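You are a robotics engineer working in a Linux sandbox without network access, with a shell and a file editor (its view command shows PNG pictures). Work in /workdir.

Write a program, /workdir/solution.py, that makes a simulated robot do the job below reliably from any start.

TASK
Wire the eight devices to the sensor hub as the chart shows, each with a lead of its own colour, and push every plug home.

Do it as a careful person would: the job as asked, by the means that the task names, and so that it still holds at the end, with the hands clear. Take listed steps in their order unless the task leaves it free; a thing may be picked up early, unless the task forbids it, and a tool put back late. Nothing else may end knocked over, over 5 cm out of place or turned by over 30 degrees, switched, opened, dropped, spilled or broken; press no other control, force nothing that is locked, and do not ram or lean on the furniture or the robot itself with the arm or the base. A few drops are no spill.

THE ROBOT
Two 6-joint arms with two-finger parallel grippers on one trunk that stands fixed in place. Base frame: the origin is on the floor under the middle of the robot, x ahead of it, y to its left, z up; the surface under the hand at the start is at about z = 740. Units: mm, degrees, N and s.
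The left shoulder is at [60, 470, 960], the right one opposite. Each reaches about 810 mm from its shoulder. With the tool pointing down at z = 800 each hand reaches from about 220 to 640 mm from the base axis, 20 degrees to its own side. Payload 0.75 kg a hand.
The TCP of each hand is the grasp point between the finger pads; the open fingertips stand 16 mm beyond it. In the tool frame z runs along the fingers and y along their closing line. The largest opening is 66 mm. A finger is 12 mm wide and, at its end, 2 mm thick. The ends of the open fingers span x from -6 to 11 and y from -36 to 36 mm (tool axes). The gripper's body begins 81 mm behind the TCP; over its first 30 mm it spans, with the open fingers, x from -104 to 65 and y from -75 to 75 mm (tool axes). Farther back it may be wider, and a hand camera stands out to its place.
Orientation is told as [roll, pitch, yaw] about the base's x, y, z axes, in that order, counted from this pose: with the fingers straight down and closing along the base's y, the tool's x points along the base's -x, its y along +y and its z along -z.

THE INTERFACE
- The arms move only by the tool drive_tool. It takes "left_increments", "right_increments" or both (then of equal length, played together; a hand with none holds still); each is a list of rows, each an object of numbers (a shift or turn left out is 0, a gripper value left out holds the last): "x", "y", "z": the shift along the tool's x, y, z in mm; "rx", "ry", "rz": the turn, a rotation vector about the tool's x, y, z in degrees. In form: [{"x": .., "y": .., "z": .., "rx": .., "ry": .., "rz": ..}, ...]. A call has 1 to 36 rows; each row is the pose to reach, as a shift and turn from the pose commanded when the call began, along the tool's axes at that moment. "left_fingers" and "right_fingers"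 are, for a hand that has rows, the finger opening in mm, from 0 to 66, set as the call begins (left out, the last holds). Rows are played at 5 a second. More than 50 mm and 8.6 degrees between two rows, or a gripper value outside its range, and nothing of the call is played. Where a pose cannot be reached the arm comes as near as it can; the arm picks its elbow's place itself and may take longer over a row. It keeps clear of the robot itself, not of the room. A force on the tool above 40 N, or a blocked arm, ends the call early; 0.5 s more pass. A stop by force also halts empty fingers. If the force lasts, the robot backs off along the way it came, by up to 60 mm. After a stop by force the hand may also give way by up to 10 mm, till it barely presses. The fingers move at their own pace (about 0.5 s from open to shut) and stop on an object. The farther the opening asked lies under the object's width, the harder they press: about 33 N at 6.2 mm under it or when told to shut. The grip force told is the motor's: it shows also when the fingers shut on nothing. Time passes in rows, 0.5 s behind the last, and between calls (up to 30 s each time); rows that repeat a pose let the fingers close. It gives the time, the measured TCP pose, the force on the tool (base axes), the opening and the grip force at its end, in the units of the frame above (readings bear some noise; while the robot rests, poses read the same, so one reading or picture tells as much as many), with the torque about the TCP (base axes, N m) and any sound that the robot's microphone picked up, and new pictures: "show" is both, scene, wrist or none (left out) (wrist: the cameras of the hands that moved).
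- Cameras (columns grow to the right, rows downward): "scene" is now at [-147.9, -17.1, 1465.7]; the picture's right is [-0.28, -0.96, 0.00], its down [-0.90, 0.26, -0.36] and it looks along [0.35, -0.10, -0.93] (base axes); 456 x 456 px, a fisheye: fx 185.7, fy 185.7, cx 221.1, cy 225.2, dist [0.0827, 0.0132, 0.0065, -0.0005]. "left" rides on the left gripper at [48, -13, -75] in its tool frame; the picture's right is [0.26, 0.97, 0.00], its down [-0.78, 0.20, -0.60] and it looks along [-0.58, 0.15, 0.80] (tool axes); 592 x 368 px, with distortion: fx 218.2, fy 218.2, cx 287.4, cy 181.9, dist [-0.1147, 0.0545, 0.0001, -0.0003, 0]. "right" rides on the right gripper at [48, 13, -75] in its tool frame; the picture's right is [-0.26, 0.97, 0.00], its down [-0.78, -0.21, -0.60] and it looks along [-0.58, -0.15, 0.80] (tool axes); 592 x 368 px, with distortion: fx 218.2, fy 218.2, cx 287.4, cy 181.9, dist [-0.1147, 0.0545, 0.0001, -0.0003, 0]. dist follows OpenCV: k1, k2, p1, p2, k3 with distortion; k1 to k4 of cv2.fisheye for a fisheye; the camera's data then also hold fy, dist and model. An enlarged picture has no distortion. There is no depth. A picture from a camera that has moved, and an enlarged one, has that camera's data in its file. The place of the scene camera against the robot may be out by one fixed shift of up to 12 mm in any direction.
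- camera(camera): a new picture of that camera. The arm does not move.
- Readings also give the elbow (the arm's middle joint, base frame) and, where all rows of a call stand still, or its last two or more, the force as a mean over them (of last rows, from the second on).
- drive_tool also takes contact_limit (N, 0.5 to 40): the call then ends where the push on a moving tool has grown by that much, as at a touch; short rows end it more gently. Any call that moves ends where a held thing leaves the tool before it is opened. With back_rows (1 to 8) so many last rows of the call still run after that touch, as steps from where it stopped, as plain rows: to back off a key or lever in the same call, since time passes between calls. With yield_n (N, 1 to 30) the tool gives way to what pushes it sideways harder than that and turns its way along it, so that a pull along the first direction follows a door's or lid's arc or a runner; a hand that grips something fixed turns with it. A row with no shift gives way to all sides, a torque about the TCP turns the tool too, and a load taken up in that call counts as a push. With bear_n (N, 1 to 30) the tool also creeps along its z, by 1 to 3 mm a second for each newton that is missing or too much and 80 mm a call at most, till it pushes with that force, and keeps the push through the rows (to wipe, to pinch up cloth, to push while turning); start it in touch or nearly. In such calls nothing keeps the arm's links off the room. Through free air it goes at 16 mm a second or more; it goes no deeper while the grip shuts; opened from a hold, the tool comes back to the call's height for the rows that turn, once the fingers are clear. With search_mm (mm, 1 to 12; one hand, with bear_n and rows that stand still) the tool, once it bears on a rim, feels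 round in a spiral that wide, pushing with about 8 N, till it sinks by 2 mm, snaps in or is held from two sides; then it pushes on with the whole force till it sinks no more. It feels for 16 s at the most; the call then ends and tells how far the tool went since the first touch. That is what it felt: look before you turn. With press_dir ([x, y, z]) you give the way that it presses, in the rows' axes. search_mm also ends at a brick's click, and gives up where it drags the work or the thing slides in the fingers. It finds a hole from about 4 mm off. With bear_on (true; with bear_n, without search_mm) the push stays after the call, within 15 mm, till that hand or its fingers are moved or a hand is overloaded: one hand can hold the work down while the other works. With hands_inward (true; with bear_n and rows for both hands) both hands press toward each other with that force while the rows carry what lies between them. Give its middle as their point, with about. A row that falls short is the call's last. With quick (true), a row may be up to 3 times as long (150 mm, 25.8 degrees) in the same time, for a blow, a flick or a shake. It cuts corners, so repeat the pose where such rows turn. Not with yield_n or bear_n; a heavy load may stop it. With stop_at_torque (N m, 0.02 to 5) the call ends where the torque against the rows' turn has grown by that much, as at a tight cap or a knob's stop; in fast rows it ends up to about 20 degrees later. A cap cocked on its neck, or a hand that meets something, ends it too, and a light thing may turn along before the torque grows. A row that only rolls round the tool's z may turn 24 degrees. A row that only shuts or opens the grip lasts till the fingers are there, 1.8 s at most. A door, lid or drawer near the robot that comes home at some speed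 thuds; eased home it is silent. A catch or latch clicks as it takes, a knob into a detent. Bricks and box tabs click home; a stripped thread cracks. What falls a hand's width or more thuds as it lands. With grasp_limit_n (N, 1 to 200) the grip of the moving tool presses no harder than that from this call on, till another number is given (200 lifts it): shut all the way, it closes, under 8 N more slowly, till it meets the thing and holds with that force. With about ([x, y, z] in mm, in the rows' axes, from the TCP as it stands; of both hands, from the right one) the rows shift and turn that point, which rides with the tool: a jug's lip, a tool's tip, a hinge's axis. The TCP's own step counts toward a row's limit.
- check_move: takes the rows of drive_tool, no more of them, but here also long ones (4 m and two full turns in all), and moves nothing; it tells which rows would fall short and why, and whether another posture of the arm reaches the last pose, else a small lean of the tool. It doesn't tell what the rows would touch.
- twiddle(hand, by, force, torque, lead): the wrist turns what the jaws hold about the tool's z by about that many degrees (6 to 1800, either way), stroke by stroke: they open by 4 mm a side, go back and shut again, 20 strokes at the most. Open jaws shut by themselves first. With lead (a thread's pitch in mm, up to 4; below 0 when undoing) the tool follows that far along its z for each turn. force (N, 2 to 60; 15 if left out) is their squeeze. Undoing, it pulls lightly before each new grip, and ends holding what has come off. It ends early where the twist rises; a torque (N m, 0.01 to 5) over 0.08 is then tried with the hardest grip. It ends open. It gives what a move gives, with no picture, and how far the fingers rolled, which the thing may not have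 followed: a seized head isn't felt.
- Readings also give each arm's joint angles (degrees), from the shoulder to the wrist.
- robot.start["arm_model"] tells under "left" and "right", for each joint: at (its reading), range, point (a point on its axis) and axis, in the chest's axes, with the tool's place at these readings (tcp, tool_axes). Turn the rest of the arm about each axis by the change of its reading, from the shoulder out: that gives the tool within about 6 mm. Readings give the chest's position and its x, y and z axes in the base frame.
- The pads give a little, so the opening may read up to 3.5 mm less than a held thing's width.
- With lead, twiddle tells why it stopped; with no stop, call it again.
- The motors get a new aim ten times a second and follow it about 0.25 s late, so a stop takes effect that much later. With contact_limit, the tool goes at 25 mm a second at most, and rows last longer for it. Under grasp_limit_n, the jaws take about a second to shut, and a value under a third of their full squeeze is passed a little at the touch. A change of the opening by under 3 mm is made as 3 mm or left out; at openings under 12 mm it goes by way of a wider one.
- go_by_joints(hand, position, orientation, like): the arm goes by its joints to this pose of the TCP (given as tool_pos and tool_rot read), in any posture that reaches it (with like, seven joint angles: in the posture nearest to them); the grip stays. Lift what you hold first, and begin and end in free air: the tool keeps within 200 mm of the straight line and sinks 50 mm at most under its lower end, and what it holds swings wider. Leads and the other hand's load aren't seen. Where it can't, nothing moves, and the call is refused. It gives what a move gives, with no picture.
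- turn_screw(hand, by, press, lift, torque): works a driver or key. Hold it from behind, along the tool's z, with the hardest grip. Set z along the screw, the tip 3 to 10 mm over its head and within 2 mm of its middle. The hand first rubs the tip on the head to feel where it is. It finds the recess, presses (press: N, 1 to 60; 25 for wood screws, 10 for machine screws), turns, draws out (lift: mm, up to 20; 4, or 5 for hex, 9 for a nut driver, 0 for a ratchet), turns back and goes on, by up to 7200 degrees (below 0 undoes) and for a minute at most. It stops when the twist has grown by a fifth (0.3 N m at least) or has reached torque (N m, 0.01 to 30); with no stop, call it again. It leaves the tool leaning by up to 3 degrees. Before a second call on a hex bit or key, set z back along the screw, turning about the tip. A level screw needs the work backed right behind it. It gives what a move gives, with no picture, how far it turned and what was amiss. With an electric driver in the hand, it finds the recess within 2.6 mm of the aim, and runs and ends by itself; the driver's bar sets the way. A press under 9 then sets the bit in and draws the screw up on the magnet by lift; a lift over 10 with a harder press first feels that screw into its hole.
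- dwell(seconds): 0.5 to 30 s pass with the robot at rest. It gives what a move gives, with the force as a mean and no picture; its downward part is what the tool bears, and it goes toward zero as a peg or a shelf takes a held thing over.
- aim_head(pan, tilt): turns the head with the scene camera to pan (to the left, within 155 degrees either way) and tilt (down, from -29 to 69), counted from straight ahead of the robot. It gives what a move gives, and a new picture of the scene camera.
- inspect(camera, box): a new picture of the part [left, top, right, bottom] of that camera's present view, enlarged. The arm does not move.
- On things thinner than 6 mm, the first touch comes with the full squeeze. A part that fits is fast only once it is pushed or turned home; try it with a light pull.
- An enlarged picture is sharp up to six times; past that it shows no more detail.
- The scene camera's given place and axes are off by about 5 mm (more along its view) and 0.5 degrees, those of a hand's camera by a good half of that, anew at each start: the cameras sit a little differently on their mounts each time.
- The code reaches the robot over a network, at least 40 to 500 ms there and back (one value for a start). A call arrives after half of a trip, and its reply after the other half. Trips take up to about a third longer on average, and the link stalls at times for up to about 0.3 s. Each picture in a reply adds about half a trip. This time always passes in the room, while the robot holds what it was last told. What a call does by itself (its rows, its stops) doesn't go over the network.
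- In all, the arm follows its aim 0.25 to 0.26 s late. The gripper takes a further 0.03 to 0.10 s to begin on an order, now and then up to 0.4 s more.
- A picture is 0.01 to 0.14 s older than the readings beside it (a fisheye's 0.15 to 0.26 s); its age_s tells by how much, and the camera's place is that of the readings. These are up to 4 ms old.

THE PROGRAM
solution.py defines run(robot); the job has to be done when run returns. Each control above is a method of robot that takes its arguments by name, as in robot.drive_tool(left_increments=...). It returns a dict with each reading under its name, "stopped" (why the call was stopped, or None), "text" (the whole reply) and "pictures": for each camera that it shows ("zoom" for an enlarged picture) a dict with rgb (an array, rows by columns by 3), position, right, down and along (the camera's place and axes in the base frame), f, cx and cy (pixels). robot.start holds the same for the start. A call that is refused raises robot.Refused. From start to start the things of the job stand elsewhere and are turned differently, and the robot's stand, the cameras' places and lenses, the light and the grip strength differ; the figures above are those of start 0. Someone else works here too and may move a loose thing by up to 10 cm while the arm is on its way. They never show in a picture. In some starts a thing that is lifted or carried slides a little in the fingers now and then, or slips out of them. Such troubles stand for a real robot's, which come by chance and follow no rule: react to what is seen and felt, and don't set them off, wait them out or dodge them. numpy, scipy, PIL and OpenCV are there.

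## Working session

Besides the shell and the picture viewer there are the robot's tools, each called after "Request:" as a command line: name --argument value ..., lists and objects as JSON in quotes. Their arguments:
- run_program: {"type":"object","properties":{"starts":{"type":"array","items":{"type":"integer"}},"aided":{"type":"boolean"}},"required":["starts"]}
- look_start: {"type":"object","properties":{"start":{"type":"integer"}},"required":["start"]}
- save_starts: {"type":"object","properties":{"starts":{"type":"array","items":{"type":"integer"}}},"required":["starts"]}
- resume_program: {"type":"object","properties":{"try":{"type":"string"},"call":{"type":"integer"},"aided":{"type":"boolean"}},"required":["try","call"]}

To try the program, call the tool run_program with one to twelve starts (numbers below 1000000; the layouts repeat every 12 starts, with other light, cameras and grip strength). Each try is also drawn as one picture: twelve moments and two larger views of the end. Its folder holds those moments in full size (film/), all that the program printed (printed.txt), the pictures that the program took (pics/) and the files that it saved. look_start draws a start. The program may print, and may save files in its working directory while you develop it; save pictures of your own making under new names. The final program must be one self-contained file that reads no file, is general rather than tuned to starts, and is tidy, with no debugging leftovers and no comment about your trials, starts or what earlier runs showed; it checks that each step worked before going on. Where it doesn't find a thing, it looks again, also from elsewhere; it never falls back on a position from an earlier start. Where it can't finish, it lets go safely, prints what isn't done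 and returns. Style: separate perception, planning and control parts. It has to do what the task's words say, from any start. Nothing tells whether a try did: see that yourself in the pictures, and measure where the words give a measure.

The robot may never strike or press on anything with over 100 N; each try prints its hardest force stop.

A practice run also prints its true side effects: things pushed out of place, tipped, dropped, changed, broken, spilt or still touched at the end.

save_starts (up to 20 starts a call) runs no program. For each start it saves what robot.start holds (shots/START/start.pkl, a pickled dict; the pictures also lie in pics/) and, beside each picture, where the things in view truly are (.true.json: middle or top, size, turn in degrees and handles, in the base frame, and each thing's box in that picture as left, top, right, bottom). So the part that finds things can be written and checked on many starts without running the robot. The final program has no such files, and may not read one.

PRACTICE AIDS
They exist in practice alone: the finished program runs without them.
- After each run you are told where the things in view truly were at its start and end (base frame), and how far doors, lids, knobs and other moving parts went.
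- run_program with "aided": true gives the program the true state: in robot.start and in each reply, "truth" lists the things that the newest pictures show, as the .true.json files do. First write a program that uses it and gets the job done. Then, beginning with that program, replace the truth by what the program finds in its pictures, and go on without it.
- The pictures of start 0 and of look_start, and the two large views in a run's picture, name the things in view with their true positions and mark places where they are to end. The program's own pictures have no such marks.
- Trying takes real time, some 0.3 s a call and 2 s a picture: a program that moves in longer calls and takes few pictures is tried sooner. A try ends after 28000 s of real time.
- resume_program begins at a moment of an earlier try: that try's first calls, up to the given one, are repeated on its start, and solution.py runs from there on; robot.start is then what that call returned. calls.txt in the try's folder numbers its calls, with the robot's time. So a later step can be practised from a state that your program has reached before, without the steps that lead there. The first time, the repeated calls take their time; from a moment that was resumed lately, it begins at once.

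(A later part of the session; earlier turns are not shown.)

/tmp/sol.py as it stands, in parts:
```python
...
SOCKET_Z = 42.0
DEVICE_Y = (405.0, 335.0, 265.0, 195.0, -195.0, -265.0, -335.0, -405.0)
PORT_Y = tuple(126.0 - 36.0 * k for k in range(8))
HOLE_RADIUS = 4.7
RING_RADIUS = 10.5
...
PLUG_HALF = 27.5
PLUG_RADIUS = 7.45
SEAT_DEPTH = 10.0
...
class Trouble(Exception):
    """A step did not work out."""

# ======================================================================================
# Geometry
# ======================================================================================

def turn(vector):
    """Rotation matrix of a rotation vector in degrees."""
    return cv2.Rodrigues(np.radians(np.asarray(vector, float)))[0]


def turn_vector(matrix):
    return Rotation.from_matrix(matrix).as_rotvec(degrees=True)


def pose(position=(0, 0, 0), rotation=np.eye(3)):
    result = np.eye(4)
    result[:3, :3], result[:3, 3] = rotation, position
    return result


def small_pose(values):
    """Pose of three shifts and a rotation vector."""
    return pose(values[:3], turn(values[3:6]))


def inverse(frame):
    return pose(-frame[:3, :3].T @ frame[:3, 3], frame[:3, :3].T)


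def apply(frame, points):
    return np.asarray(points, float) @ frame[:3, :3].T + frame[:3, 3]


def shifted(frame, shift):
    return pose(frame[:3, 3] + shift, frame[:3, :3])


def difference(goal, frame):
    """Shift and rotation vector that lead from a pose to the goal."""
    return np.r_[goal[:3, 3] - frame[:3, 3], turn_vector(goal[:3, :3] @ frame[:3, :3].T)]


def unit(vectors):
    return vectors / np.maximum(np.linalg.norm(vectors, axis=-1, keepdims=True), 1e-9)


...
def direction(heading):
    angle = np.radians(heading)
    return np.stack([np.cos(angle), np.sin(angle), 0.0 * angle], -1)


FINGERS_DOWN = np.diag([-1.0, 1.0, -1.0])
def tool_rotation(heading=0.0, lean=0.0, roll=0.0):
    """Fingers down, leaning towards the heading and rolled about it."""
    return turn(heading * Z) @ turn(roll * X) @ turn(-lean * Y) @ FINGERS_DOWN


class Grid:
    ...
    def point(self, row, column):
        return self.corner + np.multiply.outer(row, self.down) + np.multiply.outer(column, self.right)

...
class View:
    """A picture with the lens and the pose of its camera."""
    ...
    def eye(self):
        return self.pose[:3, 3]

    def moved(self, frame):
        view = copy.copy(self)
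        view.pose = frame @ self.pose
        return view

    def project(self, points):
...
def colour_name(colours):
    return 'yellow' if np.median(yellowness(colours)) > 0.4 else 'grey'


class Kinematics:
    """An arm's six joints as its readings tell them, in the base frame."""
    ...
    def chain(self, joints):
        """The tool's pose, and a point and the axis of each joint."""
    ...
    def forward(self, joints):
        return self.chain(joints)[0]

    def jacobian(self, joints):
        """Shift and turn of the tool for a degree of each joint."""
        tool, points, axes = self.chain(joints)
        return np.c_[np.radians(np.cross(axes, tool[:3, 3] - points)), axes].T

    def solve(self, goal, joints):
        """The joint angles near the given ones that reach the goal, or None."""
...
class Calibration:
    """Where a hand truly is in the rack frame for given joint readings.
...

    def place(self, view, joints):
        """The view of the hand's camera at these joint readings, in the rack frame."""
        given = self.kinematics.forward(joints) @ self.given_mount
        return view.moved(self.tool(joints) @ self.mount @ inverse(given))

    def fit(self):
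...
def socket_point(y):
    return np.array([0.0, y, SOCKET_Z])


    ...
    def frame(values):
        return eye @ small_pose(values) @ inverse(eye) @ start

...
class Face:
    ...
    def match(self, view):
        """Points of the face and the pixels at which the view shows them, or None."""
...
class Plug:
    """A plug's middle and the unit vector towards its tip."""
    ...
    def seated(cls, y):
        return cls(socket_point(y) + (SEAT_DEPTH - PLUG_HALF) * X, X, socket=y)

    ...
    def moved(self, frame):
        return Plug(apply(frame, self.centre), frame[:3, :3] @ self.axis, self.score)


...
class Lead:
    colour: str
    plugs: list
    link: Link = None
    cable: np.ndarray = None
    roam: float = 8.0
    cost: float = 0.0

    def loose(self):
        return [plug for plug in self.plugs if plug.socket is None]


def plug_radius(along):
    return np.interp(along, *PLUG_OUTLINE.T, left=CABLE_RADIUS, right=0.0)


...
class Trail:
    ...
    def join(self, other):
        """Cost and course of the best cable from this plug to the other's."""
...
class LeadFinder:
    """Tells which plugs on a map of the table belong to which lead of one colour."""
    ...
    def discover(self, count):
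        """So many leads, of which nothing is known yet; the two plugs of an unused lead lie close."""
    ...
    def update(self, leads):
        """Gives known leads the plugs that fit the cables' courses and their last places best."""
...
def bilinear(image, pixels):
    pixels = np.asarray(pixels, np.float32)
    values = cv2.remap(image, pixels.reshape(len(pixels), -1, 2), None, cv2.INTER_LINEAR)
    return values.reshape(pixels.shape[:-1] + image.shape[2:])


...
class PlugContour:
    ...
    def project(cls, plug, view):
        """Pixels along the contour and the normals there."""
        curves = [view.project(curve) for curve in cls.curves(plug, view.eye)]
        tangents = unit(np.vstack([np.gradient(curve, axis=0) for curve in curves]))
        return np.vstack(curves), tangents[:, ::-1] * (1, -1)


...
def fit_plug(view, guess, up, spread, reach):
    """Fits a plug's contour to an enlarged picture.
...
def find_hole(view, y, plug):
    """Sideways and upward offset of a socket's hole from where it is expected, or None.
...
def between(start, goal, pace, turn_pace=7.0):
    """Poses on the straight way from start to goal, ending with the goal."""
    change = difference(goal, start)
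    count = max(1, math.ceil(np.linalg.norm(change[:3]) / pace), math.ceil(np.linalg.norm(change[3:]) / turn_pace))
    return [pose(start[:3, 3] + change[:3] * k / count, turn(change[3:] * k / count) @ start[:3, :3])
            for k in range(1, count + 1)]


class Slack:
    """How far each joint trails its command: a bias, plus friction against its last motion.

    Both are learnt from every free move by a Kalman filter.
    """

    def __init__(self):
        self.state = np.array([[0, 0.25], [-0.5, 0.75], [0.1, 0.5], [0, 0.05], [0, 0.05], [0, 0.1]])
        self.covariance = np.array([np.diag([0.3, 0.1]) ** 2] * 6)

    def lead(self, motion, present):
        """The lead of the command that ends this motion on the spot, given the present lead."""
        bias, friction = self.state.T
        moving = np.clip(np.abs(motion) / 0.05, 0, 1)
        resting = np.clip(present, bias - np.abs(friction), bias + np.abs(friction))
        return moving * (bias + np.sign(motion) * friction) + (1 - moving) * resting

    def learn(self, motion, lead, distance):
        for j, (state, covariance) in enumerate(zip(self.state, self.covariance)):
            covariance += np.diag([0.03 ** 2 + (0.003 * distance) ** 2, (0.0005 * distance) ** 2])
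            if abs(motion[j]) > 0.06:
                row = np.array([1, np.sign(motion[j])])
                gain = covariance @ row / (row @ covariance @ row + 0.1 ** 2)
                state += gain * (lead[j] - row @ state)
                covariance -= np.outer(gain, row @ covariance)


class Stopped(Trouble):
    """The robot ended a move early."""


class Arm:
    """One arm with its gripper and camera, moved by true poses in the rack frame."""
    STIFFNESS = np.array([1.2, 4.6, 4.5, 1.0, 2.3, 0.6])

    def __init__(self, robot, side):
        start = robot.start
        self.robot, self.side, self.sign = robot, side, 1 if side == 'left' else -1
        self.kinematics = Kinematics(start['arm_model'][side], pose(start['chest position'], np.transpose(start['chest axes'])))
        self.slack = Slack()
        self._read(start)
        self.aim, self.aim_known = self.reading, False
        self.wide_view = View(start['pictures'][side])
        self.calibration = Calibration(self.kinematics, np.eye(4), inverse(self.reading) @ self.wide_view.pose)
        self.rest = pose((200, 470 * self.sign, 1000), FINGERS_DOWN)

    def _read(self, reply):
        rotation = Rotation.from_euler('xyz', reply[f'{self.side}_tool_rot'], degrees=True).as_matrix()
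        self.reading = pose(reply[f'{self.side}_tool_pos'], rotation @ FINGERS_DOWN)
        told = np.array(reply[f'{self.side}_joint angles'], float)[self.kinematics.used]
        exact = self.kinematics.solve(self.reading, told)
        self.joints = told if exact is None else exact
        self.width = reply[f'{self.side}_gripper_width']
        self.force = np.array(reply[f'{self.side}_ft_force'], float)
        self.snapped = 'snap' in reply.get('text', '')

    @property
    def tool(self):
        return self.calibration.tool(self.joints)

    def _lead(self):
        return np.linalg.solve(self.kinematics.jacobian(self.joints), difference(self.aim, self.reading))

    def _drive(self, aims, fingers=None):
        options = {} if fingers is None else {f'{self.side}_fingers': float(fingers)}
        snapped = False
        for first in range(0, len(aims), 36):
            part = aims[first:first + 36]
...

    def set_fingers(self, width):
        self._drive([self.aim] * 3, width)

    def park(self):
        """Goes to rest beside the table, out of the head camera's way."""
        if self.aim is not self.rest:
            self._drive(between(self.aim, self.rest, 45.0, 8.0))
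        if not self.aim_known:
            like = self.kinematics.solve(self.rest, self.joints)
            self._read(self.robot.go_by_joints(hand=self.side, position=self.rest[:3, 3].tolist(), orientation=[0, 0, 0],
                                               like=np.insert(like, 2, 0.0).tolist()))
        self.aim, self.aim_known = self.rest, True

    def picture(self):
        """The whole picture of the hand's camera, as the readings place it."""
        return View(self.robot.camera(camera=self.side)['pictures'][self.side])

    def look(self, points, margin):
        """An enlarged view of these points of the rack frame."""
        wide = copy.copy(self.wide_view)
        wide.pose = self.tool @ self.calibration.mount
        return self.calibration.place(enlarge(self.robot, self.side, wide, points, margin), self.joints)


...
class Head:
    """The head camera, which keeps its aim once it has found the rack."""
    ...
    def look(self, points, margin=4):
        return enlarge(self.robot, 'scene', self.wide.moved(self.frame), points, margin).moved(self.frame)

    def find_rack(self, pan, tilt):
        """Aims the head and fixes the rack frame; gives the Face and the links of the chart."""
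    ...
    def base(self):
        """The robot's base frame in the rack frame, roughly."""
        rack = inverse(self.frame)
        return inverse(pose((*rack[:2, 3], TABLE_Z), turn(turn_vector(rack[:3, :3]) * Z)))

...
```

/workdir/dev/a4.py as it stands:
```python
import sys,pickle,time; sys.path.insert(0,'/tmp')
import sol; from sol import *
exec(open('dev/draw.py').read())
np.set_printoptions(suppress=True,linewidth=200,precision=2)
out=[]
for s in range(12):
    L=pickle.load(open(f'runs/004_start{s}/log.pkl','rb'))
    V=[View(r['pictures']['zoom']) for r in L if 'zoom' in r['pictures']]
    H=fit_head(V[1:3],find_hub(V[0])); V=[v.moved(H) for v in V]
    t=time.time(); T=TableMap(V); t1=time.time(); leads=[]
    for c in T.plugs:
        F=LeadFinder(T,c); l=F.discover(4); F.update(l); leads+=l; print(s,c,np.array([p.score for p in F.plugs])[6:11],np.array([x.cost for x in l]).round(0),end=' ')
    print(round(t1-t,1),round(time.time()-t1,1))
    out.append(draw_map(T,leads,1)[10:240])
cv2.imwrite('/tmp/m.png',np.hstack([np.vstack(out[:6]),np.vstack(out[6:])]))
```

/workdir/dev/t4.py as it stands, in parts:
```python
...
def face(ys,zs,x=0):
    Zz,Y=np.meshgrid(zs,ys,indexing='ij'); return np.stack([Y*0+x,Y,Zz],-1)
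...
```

View /tmp/m.png

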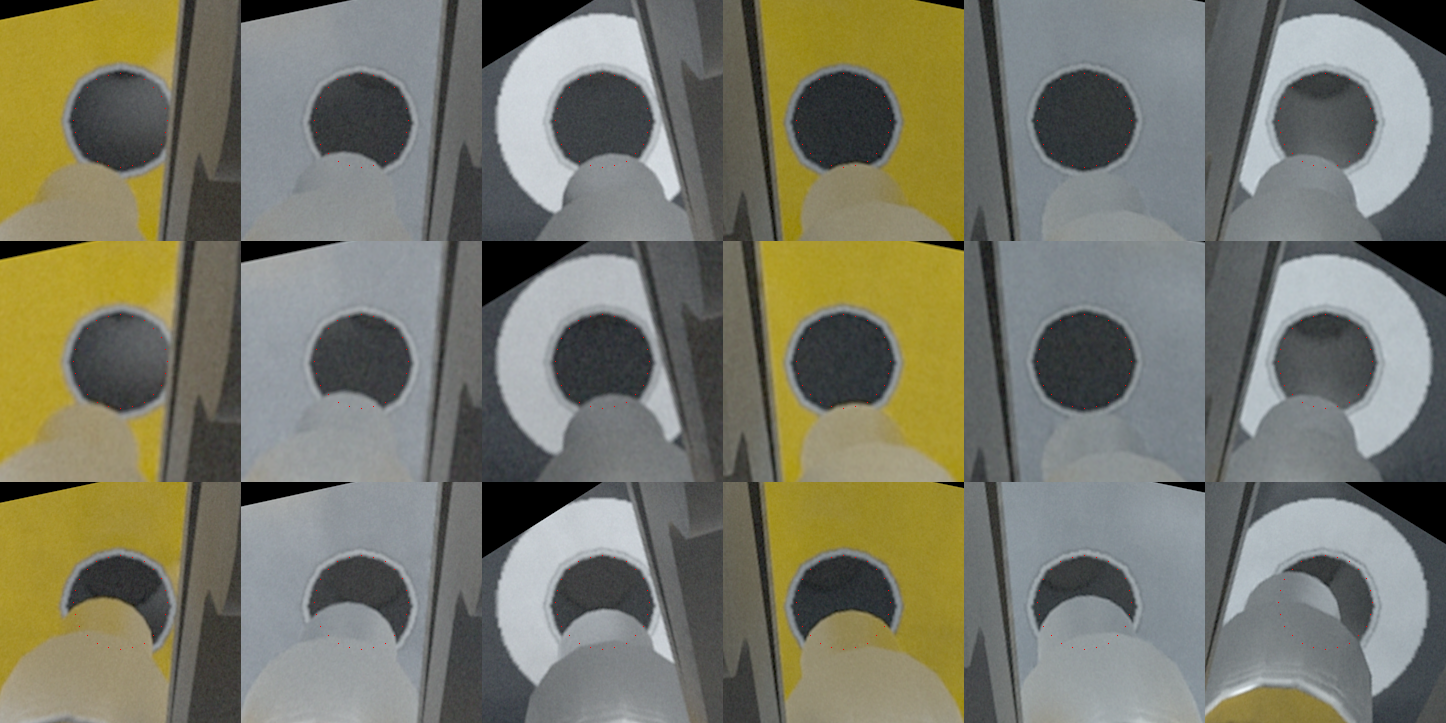

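```bash
cd /workdir; sed -i 's/^HOLE_RADIUS = 4.7/HOLE_RADIUS = 5.05/' src/00_head.py
cat > src/30_plan.py <<'EOF'
# ======================================================================================
# Planning
# ======================================================================================

OPENING = 24.0


def hand_points(opening):
    """Points on the two fingers and on the front corners of the gripper's body, in the tool frame."""
    fingers = [(across * (6.5 + 0.33 * t), side * (opening / 2 + out * (2 + 0.3 * t)), 16 - t)
               for t in range(0, 71, 5) for across in (-1, -0.5, 0, 0.5, 1) for side in (-1, 1) for out in (0, 1)]
    return np.array(fingers + [(-97, -21, -90), (-97, 21, -90)])


def hits_rack(points):
    x, _, z = points.T
    return bool((((x > -6) & (z < 100)) | ((x > 8) & (z < 160))).any())


def backed(tool, distance):
    """The pose so far back along the fingers."""
    return shifted(tool, -distance * tool[:3, 2])


def holding(held, tip, heading=0.0, roll=0.0):
    """The tool's pose at which a held plug, given in the tool frame, is level and has its tip at this point."""
    rotation = tool_rotation(heading, math.degrees(math.atan2(held.axis[2], -held.axis[0])), roll)
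    return pose(tip - rotation @ held.at(PLUG_HALF), rotation)


@dataclass
class Grip:
    """Which arm takes a plug, how its fingers lean, and their roll at the table and at the socket."""
    arm: object
    lean: float
    roll: float
    socket_roll: float = 0.0
    cost: float = 0.0

    def held(self):
        """Where the plug will sit in the tool frame."""
        lean = math.radians(self.lean)
        rotation = tool_rotation(0, self.lean)
        height = 16 * math.cos(lean) + 10 * math.sin(lean) + 0.24 * abs(self.roll) - PLUG_RADIUS
        return Plug(np.array([height * math.tan(lean) + 1.5, 0, -height]) @ rotation, X @ rotation)

    def on(self, plug):
        """The tool's pose for taking this plug from the table."""
        middle = np.r_[plug.centre[:2], PLUG_RADIUS]
        return holding(self.held(), middle + PLUG_HALF * direction(plug.heading), plug.heading, self.roll)


def strain(arm, tool, longest):
    """How awkward a pose is: a stretched arm is imprecise and a straight wrist is singular."""
    reach, bend, side = arm.calibration.posture(tool)
    if reach > longest or bend < 7 or bend > 105 or (side < -1 and bend < 20):
        return np.inf
    return (max(reach - longest + 50, 0) / 22) ** 2 + (max(17 - bend, 0) / 4) ** 2 + (max(-side, 0) / 3) ** 2


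def crowding(tool, leads, target):
    """How much the open fingers would touch of the rack and of other plugs."""
    points = apply(tool, hand_points(OPENING))
    if hits_rack(points):
        return np.inf
    cost, along = 0.0, np.linspace(-PLUG_HALF, PLUG_HALF - 1, 19)
    for plug in (plug for lead in leads for plug in lead.plugs if plug is not target):
        if np.linalg.norm(plug.centre - tool[:3, 3]) < 90:
            gap = (np.linalg.norm(points[:, None] - plug.at(along), axis=2) - plug_radius(along)).min()
            cost += max(2 - gap, 0) * (0.3 if plug.socket is None else np.inf if gap < -1 else 3.0)
    return cost


def grips(arms, plug, leads, leans):
    """The ways in which a loose plug can be taken."""
    for arm, lean, roll in itertools.product(arms, leans, (0, 8)):
        grip = Grip(arm, lean, -arm.sign * roll)
        tool = grip.on(plug)
        grip.cost = strain(arm, tool, 586) + (roll / 6) ** 2
        if np.isfinite(grip.cost):
            grip.cost += crowding(tool, leads, plug)
        if np.isfinite(grip.cost):
            yield grip


def best_grip(arms, plug, socket, leads):
    """The best grip with which one arm both takes the plug and seats it, or None."""
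    options = []
    for grip in grips(arms, plug, leads, (16, 19, 22, 25, 28, 32, 36)):
        for roll in (0, 8, 16, 23, 29, 35):
            tool = holding(grip.held(), socket_point(socket) + SEAT_DEPTH * X, roll=-grip.arm.sign * roll)
            cost = grip.cost + strain(grip.arm, tool, 570) + (roll / 25) ** 2 + ((grip.lean - 24) / 8) ** 2
            options.append(Grip(grip.arm, grip.lean, grip.roll, -grip.arm.sign * roll, cost))
    return min((grip for grip in options if np.isfinite(grip.cost)), key=lambda grip: grip.cost, default=None)


def assign_links(leads, links):
    """Gives each link the lead of its colour that lies in the same order from left to right."""
    for colour in {link.colour for link in links}:
        mine = sorted((lead for lead in leads if lead.colour == colour), key=lambda lead: sum(p.centre[1] for p in lead.plugs))
        for lead, link in zip(mine, sorted((link for link in links if link.colour == colour), key=lambda link: link.device)):
            lead.link = link


def open_ends(lead):
    """(plug, socket) for each end of a lead that is still to be seated."""
    taken = [plug.socket for plug in lead.plugs]
    sockets = sorted(y for y in (lead.link.device, lead.link.port) if y not in taken)
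    return list(zip(sorted(lead.loose(), key=lambda plug: plug.centre[1]), sockets))


def end_rank(plug, socket):
    return -abs(plug.centre[1] - socket)


def next_step(arms, leads):
    """The lead, plug, socket and grip to go on with, or None."""
    def rank(lead):
        return lead.failures, len(lead.loose()), abs(lead.link.device), abs(lead.link.device - lead.link.port)

    for lead in sorted((lead for lead in leads if lead.loose()), key=rank):
        for plug, socket in sorted(open_ends(lead), key=lambda end: end_rank(*end)):
            grip = plug.score and best_grip(arms, plug, socket, leads)
            if grip:
                return lead, plug, socket, grip
    return None


class HoleSearch:
    """Where a hole may lie, relative to where it seems to be, after tries that missed it."""

    def __init__(self):
        self.offsets = np.moveaxis(np.mgrid[-4:4.1:0.2, -4:4.1:0.2], 0, -1)
        self.belief = (1 + ((self.offsets / (1.3, 1.8)) ** 2).sum(-1)) ** -2

    def missed(self, offset):
        self.belief *= 1 - 0.85 * np.exp(-((self.offsets - offset) ** 2).sum(-1) ** 2)

    def best(self):
        chance = ndimage.gaussian_filter(self.belief, 3.5)
        return self.offsets[np.unravel_index(chance.argmax(), chance.shape)]


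EOF
python - <<'EOF'
s=open('src/25_leads.py').read()
s=s.replace("    cost: float = 0.0\n\n    def loose","    cost: float = 0.0\n    failures: int = 0\n\n    def loose")
open('src/25_leads.py','w').write(s)
s=open('src/15_arm.py').read()
s=s.replace('''    def place(self, view, joints):''','''    def posture(self, tool):
        """For a tool pose: the distance from shoulder to wrist, the wrist's bend and its downward part."""
        _, shoulder, elbow, _, wrist, _ = self.kinematics.points
        upper, lower = np.linalg.norm(elbow - shoulder), np.linalg.norm(wrist - elbow)
        span = apply(tool @ inverse(self.kinematics.tool), wrist) - apply(self.base, shoulder)
        reach, outward = np.linalg.norm(span), unit(span)
        up = unit(Z - outward * outward[2])
        cos = min((lower ** 2 + reach ** 2 - upper ** 2) / (2 * lower * reach), 1.0)
        sin = math.sqrt(1 - cos ** 2)
        along, below = tool[:3, 2] @ (cos * outward - sin * up), tool[:3, 2] @ (-sin * outward - cos * up)
        return reach, math.degrees(math.acos(along)), math.degrees(math.atan2(below, along))

    def place(self, view, joints):''')
open('src/15_arm.py','w').write(s)
s=open('src/40_control.py').read()
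a=s.index('class Slack:'); b=s.index('    def set_fingers')
s=s[:a]+'''class Stopped(Trouble):
    """The robot ended a move early."""


class Joints:
    """Commands that make up for the sag, the friction and the softness of an arm's joints."""
    SAG = np.array([0, 0.7, 0.25, 0, 0, 0])
    FRICTION = np.array([0.23, 0.15, 0.07, 0, 0, 0])
    LOADED_FRICTION = np.array([0, 0.55, 0.55, 0, 0, 0])
    STIFFNESS = np.array([1.2, 4.6, 4.5, 1.0, 2.3, 0.6])

    def __init__(self, kinematics):
        self.kinematics = kinematics
        self.trim, self.sense, self.last = np.zeros(6), np.zeros(6), None

    def slacken(self, joints):
        """Takes it that the arm rests here, with no joint pulling either way."""
        self.sense, self.last = np.zeros(6), joints + self.trim

    def follow(self, joints):
        """Notes which way each joint turns to get here."""
        motion = joints + self.trim - self.last
        turning = np.abs(motion) > 0.02
        self.sense = np.where(turning, np.sign(motion), self.sense)
        self.last = self.last + motion * turning

    def command(self, joints, force=np.zeros(3), point=np.zeros(3)):
        """The pose to command for these joint angles and for a force on a point, in the base frame."""
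        loads = self.kinematics.loads(joints)
        _, points, axes = self.kinematics.chain(joints)
        torques = (np.cross(point - points, force) * axes).sum(1) / 1000
        friction = self.FRICTION + self.LOADED_FRICTION * np.abs(loads)
        return self.kinematics.forward(joints + self.trim - self.SAG * loads + self.sense * friction + torques / self.STIFFNESS)

    def learn(self, joints, miss):
        """Trims the first three joints by most of what the tool missed its goal by."""
        error = np.linalg.solve(self.kinematics.jacobian(joints)[:3, :3], miss)
        self.trim[:3] = np.clip(self.trim[:3] + 0.7 * np.clip(error, -0.8, 0.8), -1.5, 1.5)


class Arm:
    """One arm with its gripper and camera, moved by true poses in the rack frame."""

    def __init__(self, robot, side):
        start = robot.start
        self.robot, self.side, self.sign = robot, side, 1 if side == 'left' else -1
        self.kinematics = Kinematics(start['arm_model'][side], pose(start['chest position'], np.transpose(start['chest axes'])))
        self._read(start)
        self.motors = Joints(self.kinematics)
        self.motors.slacken(self.joints)
        self.aim, self.aim_known, self.snapped = self.reading, False, False
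        self.wide_view = View(start['pictures'][side])
        self.calibration = Calibration(self.kinematics, np.eye(4), inverse(self.reading) @ self.wide_view.pose)
        self.rest = pose((200, 470 * self.sign, 1000), FINGERS_DOWN)

    def _read(self, reply):
        rotation = Rotation.from_euler('xyz', reply[f'{self.side}_tool_rot'], degrees=True).as_matrix()
        self.reading = pose(reply[f'{self.side}_tool_pos'], rotation @ FINGERS_DOWN)
        told = np.array(reply[f'{self.side}_joint angles'], float)[self.kinematics.used]
        exact = self.kinematics.solve(self.reading, told)
        self.joints = told if exact is None or np.abs(exact - told).max() > 3 else exact
        self.width = reply[f'{self.side}_gripper_width']

    @property
    def tool(self):
        return self.calibration.tool(self.joints)

    def _drive(self, aims, fingers=None):
        options = {} if fingers is None else {f'{self.side}_fingers': float(fingers)}
        for first in range(0, len(aims), 36):
            part = aims[first:first + 36]
            rows = [dict(zip(('x', 'y', 'z', 'rx', 'ry', 'rz'), difference(inverse(self.aim) @ aim, np.eye(4)).tolist()))
                    for aim in part]
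            reply = self.robot.drive_tool(**{f'{self.side}_increments': rows}, **options)
            self._read(reply)
            self.snapped |= 'snap' in reply['text']
            self.aim, options = part[-1], {}
            if reply['stopped']:
                self.aim, self.aim_known = self.reading, False
                self.motors.slacken(self.joints)
                raise Stopped(f'the {self.side} arm was stopped ({reply["stopped"]})')

    def _joints_at(self, tool, near):
        joints = self.calibration.joints(tool, near)
        if joints is None or (joints < self.kinematics.limits[:, 0]).any() or (joints > self.kinematics.limits[:, 1]).any():
            raise Trouble(f'the {self.side} arm cannot reach a pose')
        self.motors.follow(joints)
        return joints

    def move(self, *goals, pace=40.0, fingers=None, hold=1, learn=False):
        """Goes through the goals in straight lines; gives the shift by which it missed the last.

        A move that is to learn from that miss has to end gently and in free air.
        """
        joints, tool, aims = self.joints, self.tool, [self.aim]
        for goal in goals:
            for waypoint in between(tool, goal, 30.0, 10.0):
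                joints = self._joints_at(waypoint, joints)
            aims += between(aims[-1], self.motors.command(joints), pace)
            tool = goal
        self._drive(aims[1:] + aims[-1:] * hold, fingers)
        miss = tool[:3, 3] - self.tool[:3, 3]
        if learn:
            self.motors.learn(joints, miss @ self.calibration.base[:3, :3])
        return miss

    def press(self, steps, point):
        """Plays (pose, force) steps: a point of the tool frame pushes into the rack with that force."""
        to_base, aims = inverse(self.calibration.base), [self.aim]
        for tool, force in steps:
            joints = self._joints_at(tool, self.joints)
            aims += between(aims[-1], self.motors.command(joints, force * to_base[:3, 0], apply(to_base @ tool, point)), 40.0)
        self._drive(aims[1:] + aims[-1:])

    def relax(self, fingers=None):
        """Stays where it is without pushing any way."""
        self.motors.slacken(self.joints)
        aims = between(self.aim, self.motors.command(self.joints), 20.0, 3.0)
        self._drive(aims + aims[-1:], fingers)

'''+s[b:]
s=s.replace("""        self.aim, self.aim_known = self.rest, True
""","""        self.aim, self.aim_known = self.rest, True
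        self.motors.slacken(self.joints)
""")
s=s.rstrip('\n')+'''


# ======================================================================================
# Control: handling the plugs
# ======================================================================================

class Hand:
    """What one arm does with plugs."""
    CARRY_Z = 78.0
    SIGHTING_POSES = ((-110, 380, 120, 0, 22, 0), (-75, 240, 100, -25, 25, 0), (-55, 170, 90, 0, 25, 0),
                      (-130, 60, 90, -15, 28, 0), (-65, 10, 100, 0, 25, 33), (-100, 150, 160, 0, 25, 20),
                      (-115, 230, 90, 20, 22, 0), (-60, 340, 95, 0, 22, 0))

    def __init__(self, arm):
        self.arm, self.held = arm, None

    def calibrate(self, face, base):
        """Looks at the rack from several poses to learn where the hand truly is."""
        arm, sign = self.arm, self.arm.sign
        arm.calibration = calibration = Calibration(arm.kinematics, base, arm.calibration.given_mount)
        for x, y, z, heading, lean, roll in self.SIGHTING_POSES:
            tool = pose((x, sign * y, z), tool_rotation(sign * heading, lean, -sign * roll))
            while calibration.posture(tool)[0] > 565:
                tool = shifted(tool, 10 * sign * Y)
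            arm.move(tool, hold=2)
            view = arm.picture()
            matches = face.match(calibration.place(view, arm.joints))
            if matches:
                calibration.sights.append((view, arm.joints, *matches))
                calibration.fit()
        arm.park()
        if len(calibration.sights) < 4:
            raise Trouble(f'the {arm.side} hand does not see the rack')

    def holds_plug(self):
        return self.held is not None and 11.5 < self.arm.width < 16.5

    def _look_at(self, plug, margin, *others):
        ends = plug.at(np.array([-31.0, 30.0]))
        return self.arm.look([*(ends + 8 * Y), *(ends - 8 * Y), *others], margin)

    def pick(self, plug, colour, grip):
        """Finds the plug from close by, takes it and lifts it."""
        arm = self.arm
        tool = grip.on(plug)
        arm.move(backed(tool, 110), backed(tool, 70), backed(tool, 58), fingers=OPENING, hold=2, learn=True)
        view = self._look_at(plug, 16)
        seen = fit_plug(view, plug, Z, (4, 4, 1.5, 5, 2), 7)
        if seen.score < 0.55 or colour_name(bilinear(view.rgb, view.project(seen.at(np.arange(-24.0, 0))))) != colour:
            raise Trouble('a plug is not where it was seen')
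        plug.centre, plug.axis = seen.centre, seen.axis
        tool = grip.on(plug)
        arm.move(backed(tool, 30), backed(tool, 20), learn=True)
        for height in (8, 0):
            if arm.move(backed(tool, height))[2] < -4.5:
                raise Trouble('the fingers landed on something')
        held = plug.moved(inverse(arm.tool))
        self.held = Plug(held.centre * (1, 0, 1), unit(held.axis * (1, 0, 1)))
        arm.set_fingers(0)
        if not self.holds_plug():
            self.held = None
            raise Trouble('the fingers missed a plug')
        arm.move(backed(tool, 15), backed(tool, (self.CARRY_Z - PLUG_RADIUS) / -tool[2, 2]), pace=20)

    def _tip(self):
        return apply(self.arm.tool, self.held.at(PLUG_HALF))

    def _carry(self, *goals):
        """Draws the lifted plug clear of the rack and takes it through the goals."""
        clear = shifted(self.arm.tool, min(-55 - self._tip()[0], 0) * X)
        self.arm.move(clear, *goals, pace=25, hold=2, learn=True)
        if not self.holds_plug():
            raise Trouble('a plug slipped out of the fingers')

    def _sight(self, socket):
        """Measures the held plug anew; gives the hole's offset as the hand sees it."""
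        tool = self.arm.tool
        guess = self.held.moved(tool)
        view = self._look_at(guess, 5, socket_point(socket) + 10 * Z)
        up = np.cross(guess.axis, tool[:3, 1])
        seen = fit_plug(view, guess, up, (2.5, 1, 1.2, 1, 2), 3)
        if seen.score < 0.6:
            seen = max(seen, fit_plug(view, guess, up, (6, 1, 4, 1, 7), 10), key=lambda plug: plug.score)
        if seen.score > 0.45:
            self.held = seen.moved(inverse(tool))
        hole = find_hole(view, socket, self.held.moved(tool))
        return np.zeros(2) if hole is None else hole

    def seat(self, socket, roll):
        """Brings the held plug to the socket, finds the hole, pushes the plug home and lets go."""
        arm, search = self.arm, HoleSearch()

        def at(depth, offset=(0, 0)):
            return holding(self.held, socket_point(socket) + (depth, *offset), roll=roll)

        self._carry(at(-55, (0, self.CARRY_Z - SOCKET_Z)), at(-34, (0, 4)), at(-24), at(-16))
        for _ in range(8):
            hole = self._sight(socket)
            aim = hole + search.best()
            for depth in (-9, -5, -2.5):
                if np.abs(arm.move(at(depth, aim), learn=True)[1:]).max() < 0.5 and depth > -9:
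                    break
            arm.snapped = False
            arm.press([(at(depth, aim), force) for depth, force in ((0, 0), (2.5, 0), (2.5, 0), (2.5, 0), (3, 3), (4, 6), (5, 9))],
                      self.held.at(PLUG_HALF))
            reached = self._tip() - socket_point(socket)
            if reached[0] < 3:
                search.missed(reached[1:] - hole)
            elif self._push_home(lambda depth: at(depth, aim)):
                return self.let_go()
            arm.relax()
            arm.move(at(-22, aim), at(-15, aim), learn=True)
        raise Trouble('a plug does not go into its socket')

    def _push_home(self, at):
        arm = self.arm
        for steps in (((6, 12), (7, 14), (8, 16)), ((8, 18),), ((9, 20),), ((9, 22),), ((9, 24),)):
            if not arm.snapped:
                arm.press([(at(depth), force) for depth, force in steps], self.held.at(PLUG_HALF))
        return arm.snapped

    def let_go(self):
        """Opens the fingers a little and draws them away."""
        arm = self.arm
        arm.relax()
        arm.set_fingers(21 if self.held else OPENING)
        self.held = None
        arm.move(backed(arm.tool, 20), backed(arm.tool, 70), pace=20)

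    def lay(self, place, grip):
        """Lays the held plug down on the table and lets go."""
        arm = self.arm
        tool = holding(self.held, np.r_[place.at(PLUG_HALF)[:2], PLUG_RADIUS + 1.5], place.heading, grip.roll)
        self._carry(backed(tool, 75), backed(tool, 25), backed(tool, 12))
        arm.move(tool)
        self.let_go()


'''
open('src/40_control.py','w').write(s)
EOF
cat > src/50_job.py <<'EOF'
# ======================================================================================
# The job
# ======================================================================================

class Job:
    MOST_FAILURES = 10

    def __init__(self, robot):
        self.robot, self.head = robot, Head(robot)
        self.arms = [Arm(robot, side) for side in ('left', 'right')]
        self.hands = {arm: Hand(arm) for arm in self.arms}
        self.links, self.leads = [], []

    def prepare(self):
        for arm in self.arms:
            arm.park()
        face, self.links = self.head.find_rack(*Head.AIMS[0])
        for hand in self.hands.values():
            hand.calibrate(face, self.head.base())
        table = self.head.table()
        for colour in table.plugs:
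            self.leads += LeadFinder(table, colour).discover(sum(link.colour == colour for link in self.links))
        assign_links(self.leads, self.links)

    def survey(self):
        table = self.head.table()
        for colour in table.plugs:
            leads = [lead for lead in self.leads if lead.colour == colour and lead.loose()]
            if leads:
                LeadFinder(table, colour).update(leads)

    def wire(self, lead, plug, socket, grip):
        hand = self.hands[grip.arm]
        try:
            hand.pick(plug, lead.colour, grip)
            lead.roam = 50.0
            hand.seat(socket, grip.socket_roll)
            lead.plugs[lead.plugs.index(plug)] = Plug.seated(socket)
        except Trouble as trouble:
            print(f'Trying again: {trouble}.')
            lead.failures += 1
            lead.roam = 50.0
            if hand.holds_plug():
                grip.arm.move(shifted(grip.arm.tool, -30 * X), shifted(grip.arm.tool, (-40, 0, 35)))
                hand.lay(plug, grip)
            else:
                hand.held = None
                hand.let_go()
        grip.arm.park()

    def work(self):
        while sum(lead.failures for lead in self.leads) < self.MOST_FAILURES:
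            step = next_step(self.arms, self.leads)
            if step is None:
                return
            self.wire(*step)
            self.survey()


def run(robot):
    job = Job(robot)
    job.prepare()
    job.work()
    for lead in job.leads:
        if lead.loose():
            print(f'Not done: {lead.link}.')
EOF
cat > dev/rec.py <<'EOF'


import pickle, time, traceback, random
np.set_printoptions(suppress=True,linewidth=200,precision=2)
class Rec:
    def __init__(s,robot): s._r=robot; s.start=robot.start; s.Refused=robot.Refused; s.n=0; s.clock=0; s.last=robot.start; s.log=[]
    def __getattr__(s,n):
        f=getattr(s._r,n)
        def g(**k):
            r=f(**k); s.n+=1; s.clock=r.get('clock',s.clock)
            if 'left_tool_pos' in r: s.last=r
            s.log.append((n,k,{a:b for a,b in r.items() if a not in('pictures','arm_model')}))
            h=[l for l in r.get('text','').split('\n') if 'heard' in l]
            if h or r.get('stopped'): note('   !',h,r.get('stopped'))
            return r
        return g
G={}
def note(*a):
    if 'out' not in G: G['out']=open('out.txt','w')
    print(G['robot'].n,'%.0fs'%G['robot'].clock,*a,file=G['out'],flush=True)
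def keep(tag,**k):
    if 'data' not in G: G['data']=open('data.pkl','wb')
    pickle.dump(dict(tag=tag,n=G['robot'].n,**k),G['data']); G['data'].flush()
def pv(v): return dict(v.__dict__,rgb=cv2.imencode('.png',v.rgb)[1])
def pl(p): return (p.centre,p.axis,p.score,p.socket)
def ps(p): return '(%.0f,%.0f,%.0f h%.0f s%.2f)'%(*p.centre,p.heading,p.score) if p.socket is None else '[%d]'%p.socket
def pleads(L): return [dict(colour=l.colour,plugs=[pl(p) for p in l.plugs],link=l.link and (l.link.device,l.link.port),cable=l.cable,roam=l.roam,cost=l.cost) for l in L]
def hook(owner,name,before=None,after=None):
    d=owner if isinstance(owner,dict) else None; f=d[name] if d else getattr(owner,name)
    def g(*a,**k):
        if before: before(*a,**k)
        r=f(*a,**k)
        if after: after(r,*a,**k)
        return r
    if d: d[name]=g
    else: setattr(owner,name,g)
def _fit(r,v,g,up,sp,reach): keep('fit',view=pv(v),guess=pl(g),up=up,spread=sp,reach=reach,result=pl(r),truth=G['robot'].last.get('truth')); note('  fit',r.centre-g.centre,np.degrees(r.axis-g.axis),'z %.1f score %.2f'%(r.centre[2],r.score))
hook(globals(),'fit_plug',after=_fit)
hook(globals(),'find_hole',after=lambda r,v,y,p:note('  hole',r,'tip',p.at(27.5)-socket_point(y)))
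hook(TableMap,'__init__',before=lambda s,views:keep('table',views=[pv(v) for v in views],leads=pleads(G['job'].leads)))
def _leads(r,job,*a,**k):
    keep('leads',leads=pleads(job.leads))
    note('leads',' | '.join('%d:'%(DEVICE_Y.index(l.link.device)+1)+' '.join(map(ps,l.plugs))+' c%.0f'%l.cost for l in sorted(job.leads,key=lambda l:-l.link.device) if l.loose()))
hook(Job,'survey',after=_leads); hook(Job,'prepare',after=_leads)
hook(Job,'__init__',before=lambda s,r:G.update(job=s))
hook(Hand,'calibrate',after=lambda r,h,*a:note('calibrated',[len(s[2]) for s in h.arm.calibration.sights],h.arm.calibration.values))
def _pick(h,p,c,g,*a): note('PICK',h.arm.side,c,ps(p),'lean',g.lean,'roll',g.roll,g.socket_roll,'cost %.1f'%g.cost)
hook(Hand,'pick',before=_pick,after=lambda r,h,*a:note('  width',h.arm.width))
hook(Hand,'seat',before=lambda h,y,r:note('SEAT',y),after=lambda r,h,*a:note('SEATED'))
hook(Hand,'lay',before=lambda h,p,*a:note('LAY',ps(p)))
def _F(a): return np.array(G['robot'].last[a.side+'_ft_force'])
hook(Arm,'move',after=lambda r,a,*g,**k:note('    move',g[-1][:3,3],'miss',r,'F',_F(a),'trim',a.motors.trim[:3],'j4 %.0f'%a.joints[4]))
hook(Arm,'press',after=lambda r,a,st,pt:note('    press',st[-1][1],'tip',apply(a.tool,pt),'goal',apply(st[-1][0],pt),'F',_F(a)))
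hook(Trouble,'__init__',before=lambda s,*a:note('TROUBLE',*a))
_run=run
def run(robot):
    G['robot']=robot=Rec(robot)
    try: _run(robot)
    except Exception: note(traceback.format_exc()); raise
    finally: keep('log',log=robot.log,start={k:v for k,v in robot.start.items() if k!='pictures'}); note('END')
EOF
cat > dev/v1.py <<'EOF'
def end_rank(plug,socket):
    if 'mode' not in G: G['mode']=random.SystemRandom().choice(['device','hub']); note('MODE',G['mode'])
    return (socket in PORT_Y)==(G['mode']=='device')
EOF
bash dev/mk.sh dev/rec.py dev/v1.py; python -m pyflakes /tmp/sol.py 2>&1 | head; python dev/a4.py | cut -c1-200
```

```text
python3.13: No module named pyflakes
0 yellow [0.8  0.8  0.58 0.57 0.54] [ 4.  8. 11.  4.] 0 grey [0.78 0.76 0.53 0.52 0.5 ] [7. 8. 5. 9.] 3.5 1.8
1 yellow [0.85 0.77 0.59 0.59 0.57] [3. 3. 4. 9.] 1 grey [0.78 0.78 0.54 0.48 0.47] [ 5. 10.  8.  7.] 3.3 2.1
2 yellow [0.82 0.81 0.6  0.58 0.58] [3. 6. 7. 8.] 2 grey [0.81 0.8  0.56 0.53 0.52] [4. 8. 8. 9.] 3.3 2.3
3 yellow [0.83 0.8  0.59 0.59 0.59] [3. 4. 5. 4.] 3 grey [0.79 0.79 0.56 0.52 0.51] [ 4. 15.  7.  8.] 3.1 2.2
4 yellow [0.81 0.81 0.47 0.46 0.45] [ 7.  8.  4. 14.] 4 grey [0.78 0.74 0.73 0.54 0.53] [ 6. 10.  4. 10.] 3.4 2.0
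5 yellow [0.81 0.81 0.57 0.57 0.55] [3. 5. 7. 9.] 5 grey [0.77 0.76 0.59 0.58 0.54] [ 3.  5. 10.  8.] 3.4 2.4
6 yellow [0.82 0.81 0.56 0.51 0.5 ] [4. 5. 5. 7.] 6 grey [0.8  0.65 0.51 0.51 0.5 ] [ 9. 10.  5. 16.] 3.1 2.1
7 yellow [0.79 0.78 0.49 0.48 0.48] [5. 6. 6. 6.] 7 grey [0.74 0.73 0.54 0.52 0.52] [ 6. 10. 12. 14.] 3.1 2.2
8 yellow [0.79 0.79 0.6  0.59 0.59] [ 4.  4.  4. 10.] 8 grey [0.78 0.77 0.55 0.55 0.53] [4. 5. 8. 9.] 3.1 2.2
9 yellow [0.8  0.8  0.63 0.59 0.53] [ 4.  5.  8. 10.] 9 grey [0.76 0.76 0.62 0.55 0.54] [ 2.  8.  9. 12.] 3.6 2.4
10 yellow [0.8  0.8  0.56 0.55 0.55] [3. 5. 8. 8.] 10 grey [0.78 0.74 0.52 0.52 0.49] [ 7. 13.  6. 13.] 3.0 2.2
11 yellow [0.84 0.79 0.54 0.54 0.53] [ 4.  4.  4. 19.] 11 grey [0.75 0.74 0.54 0.51 0.51] [ 5.  6. 15. 15.] 3.2 2.4
```

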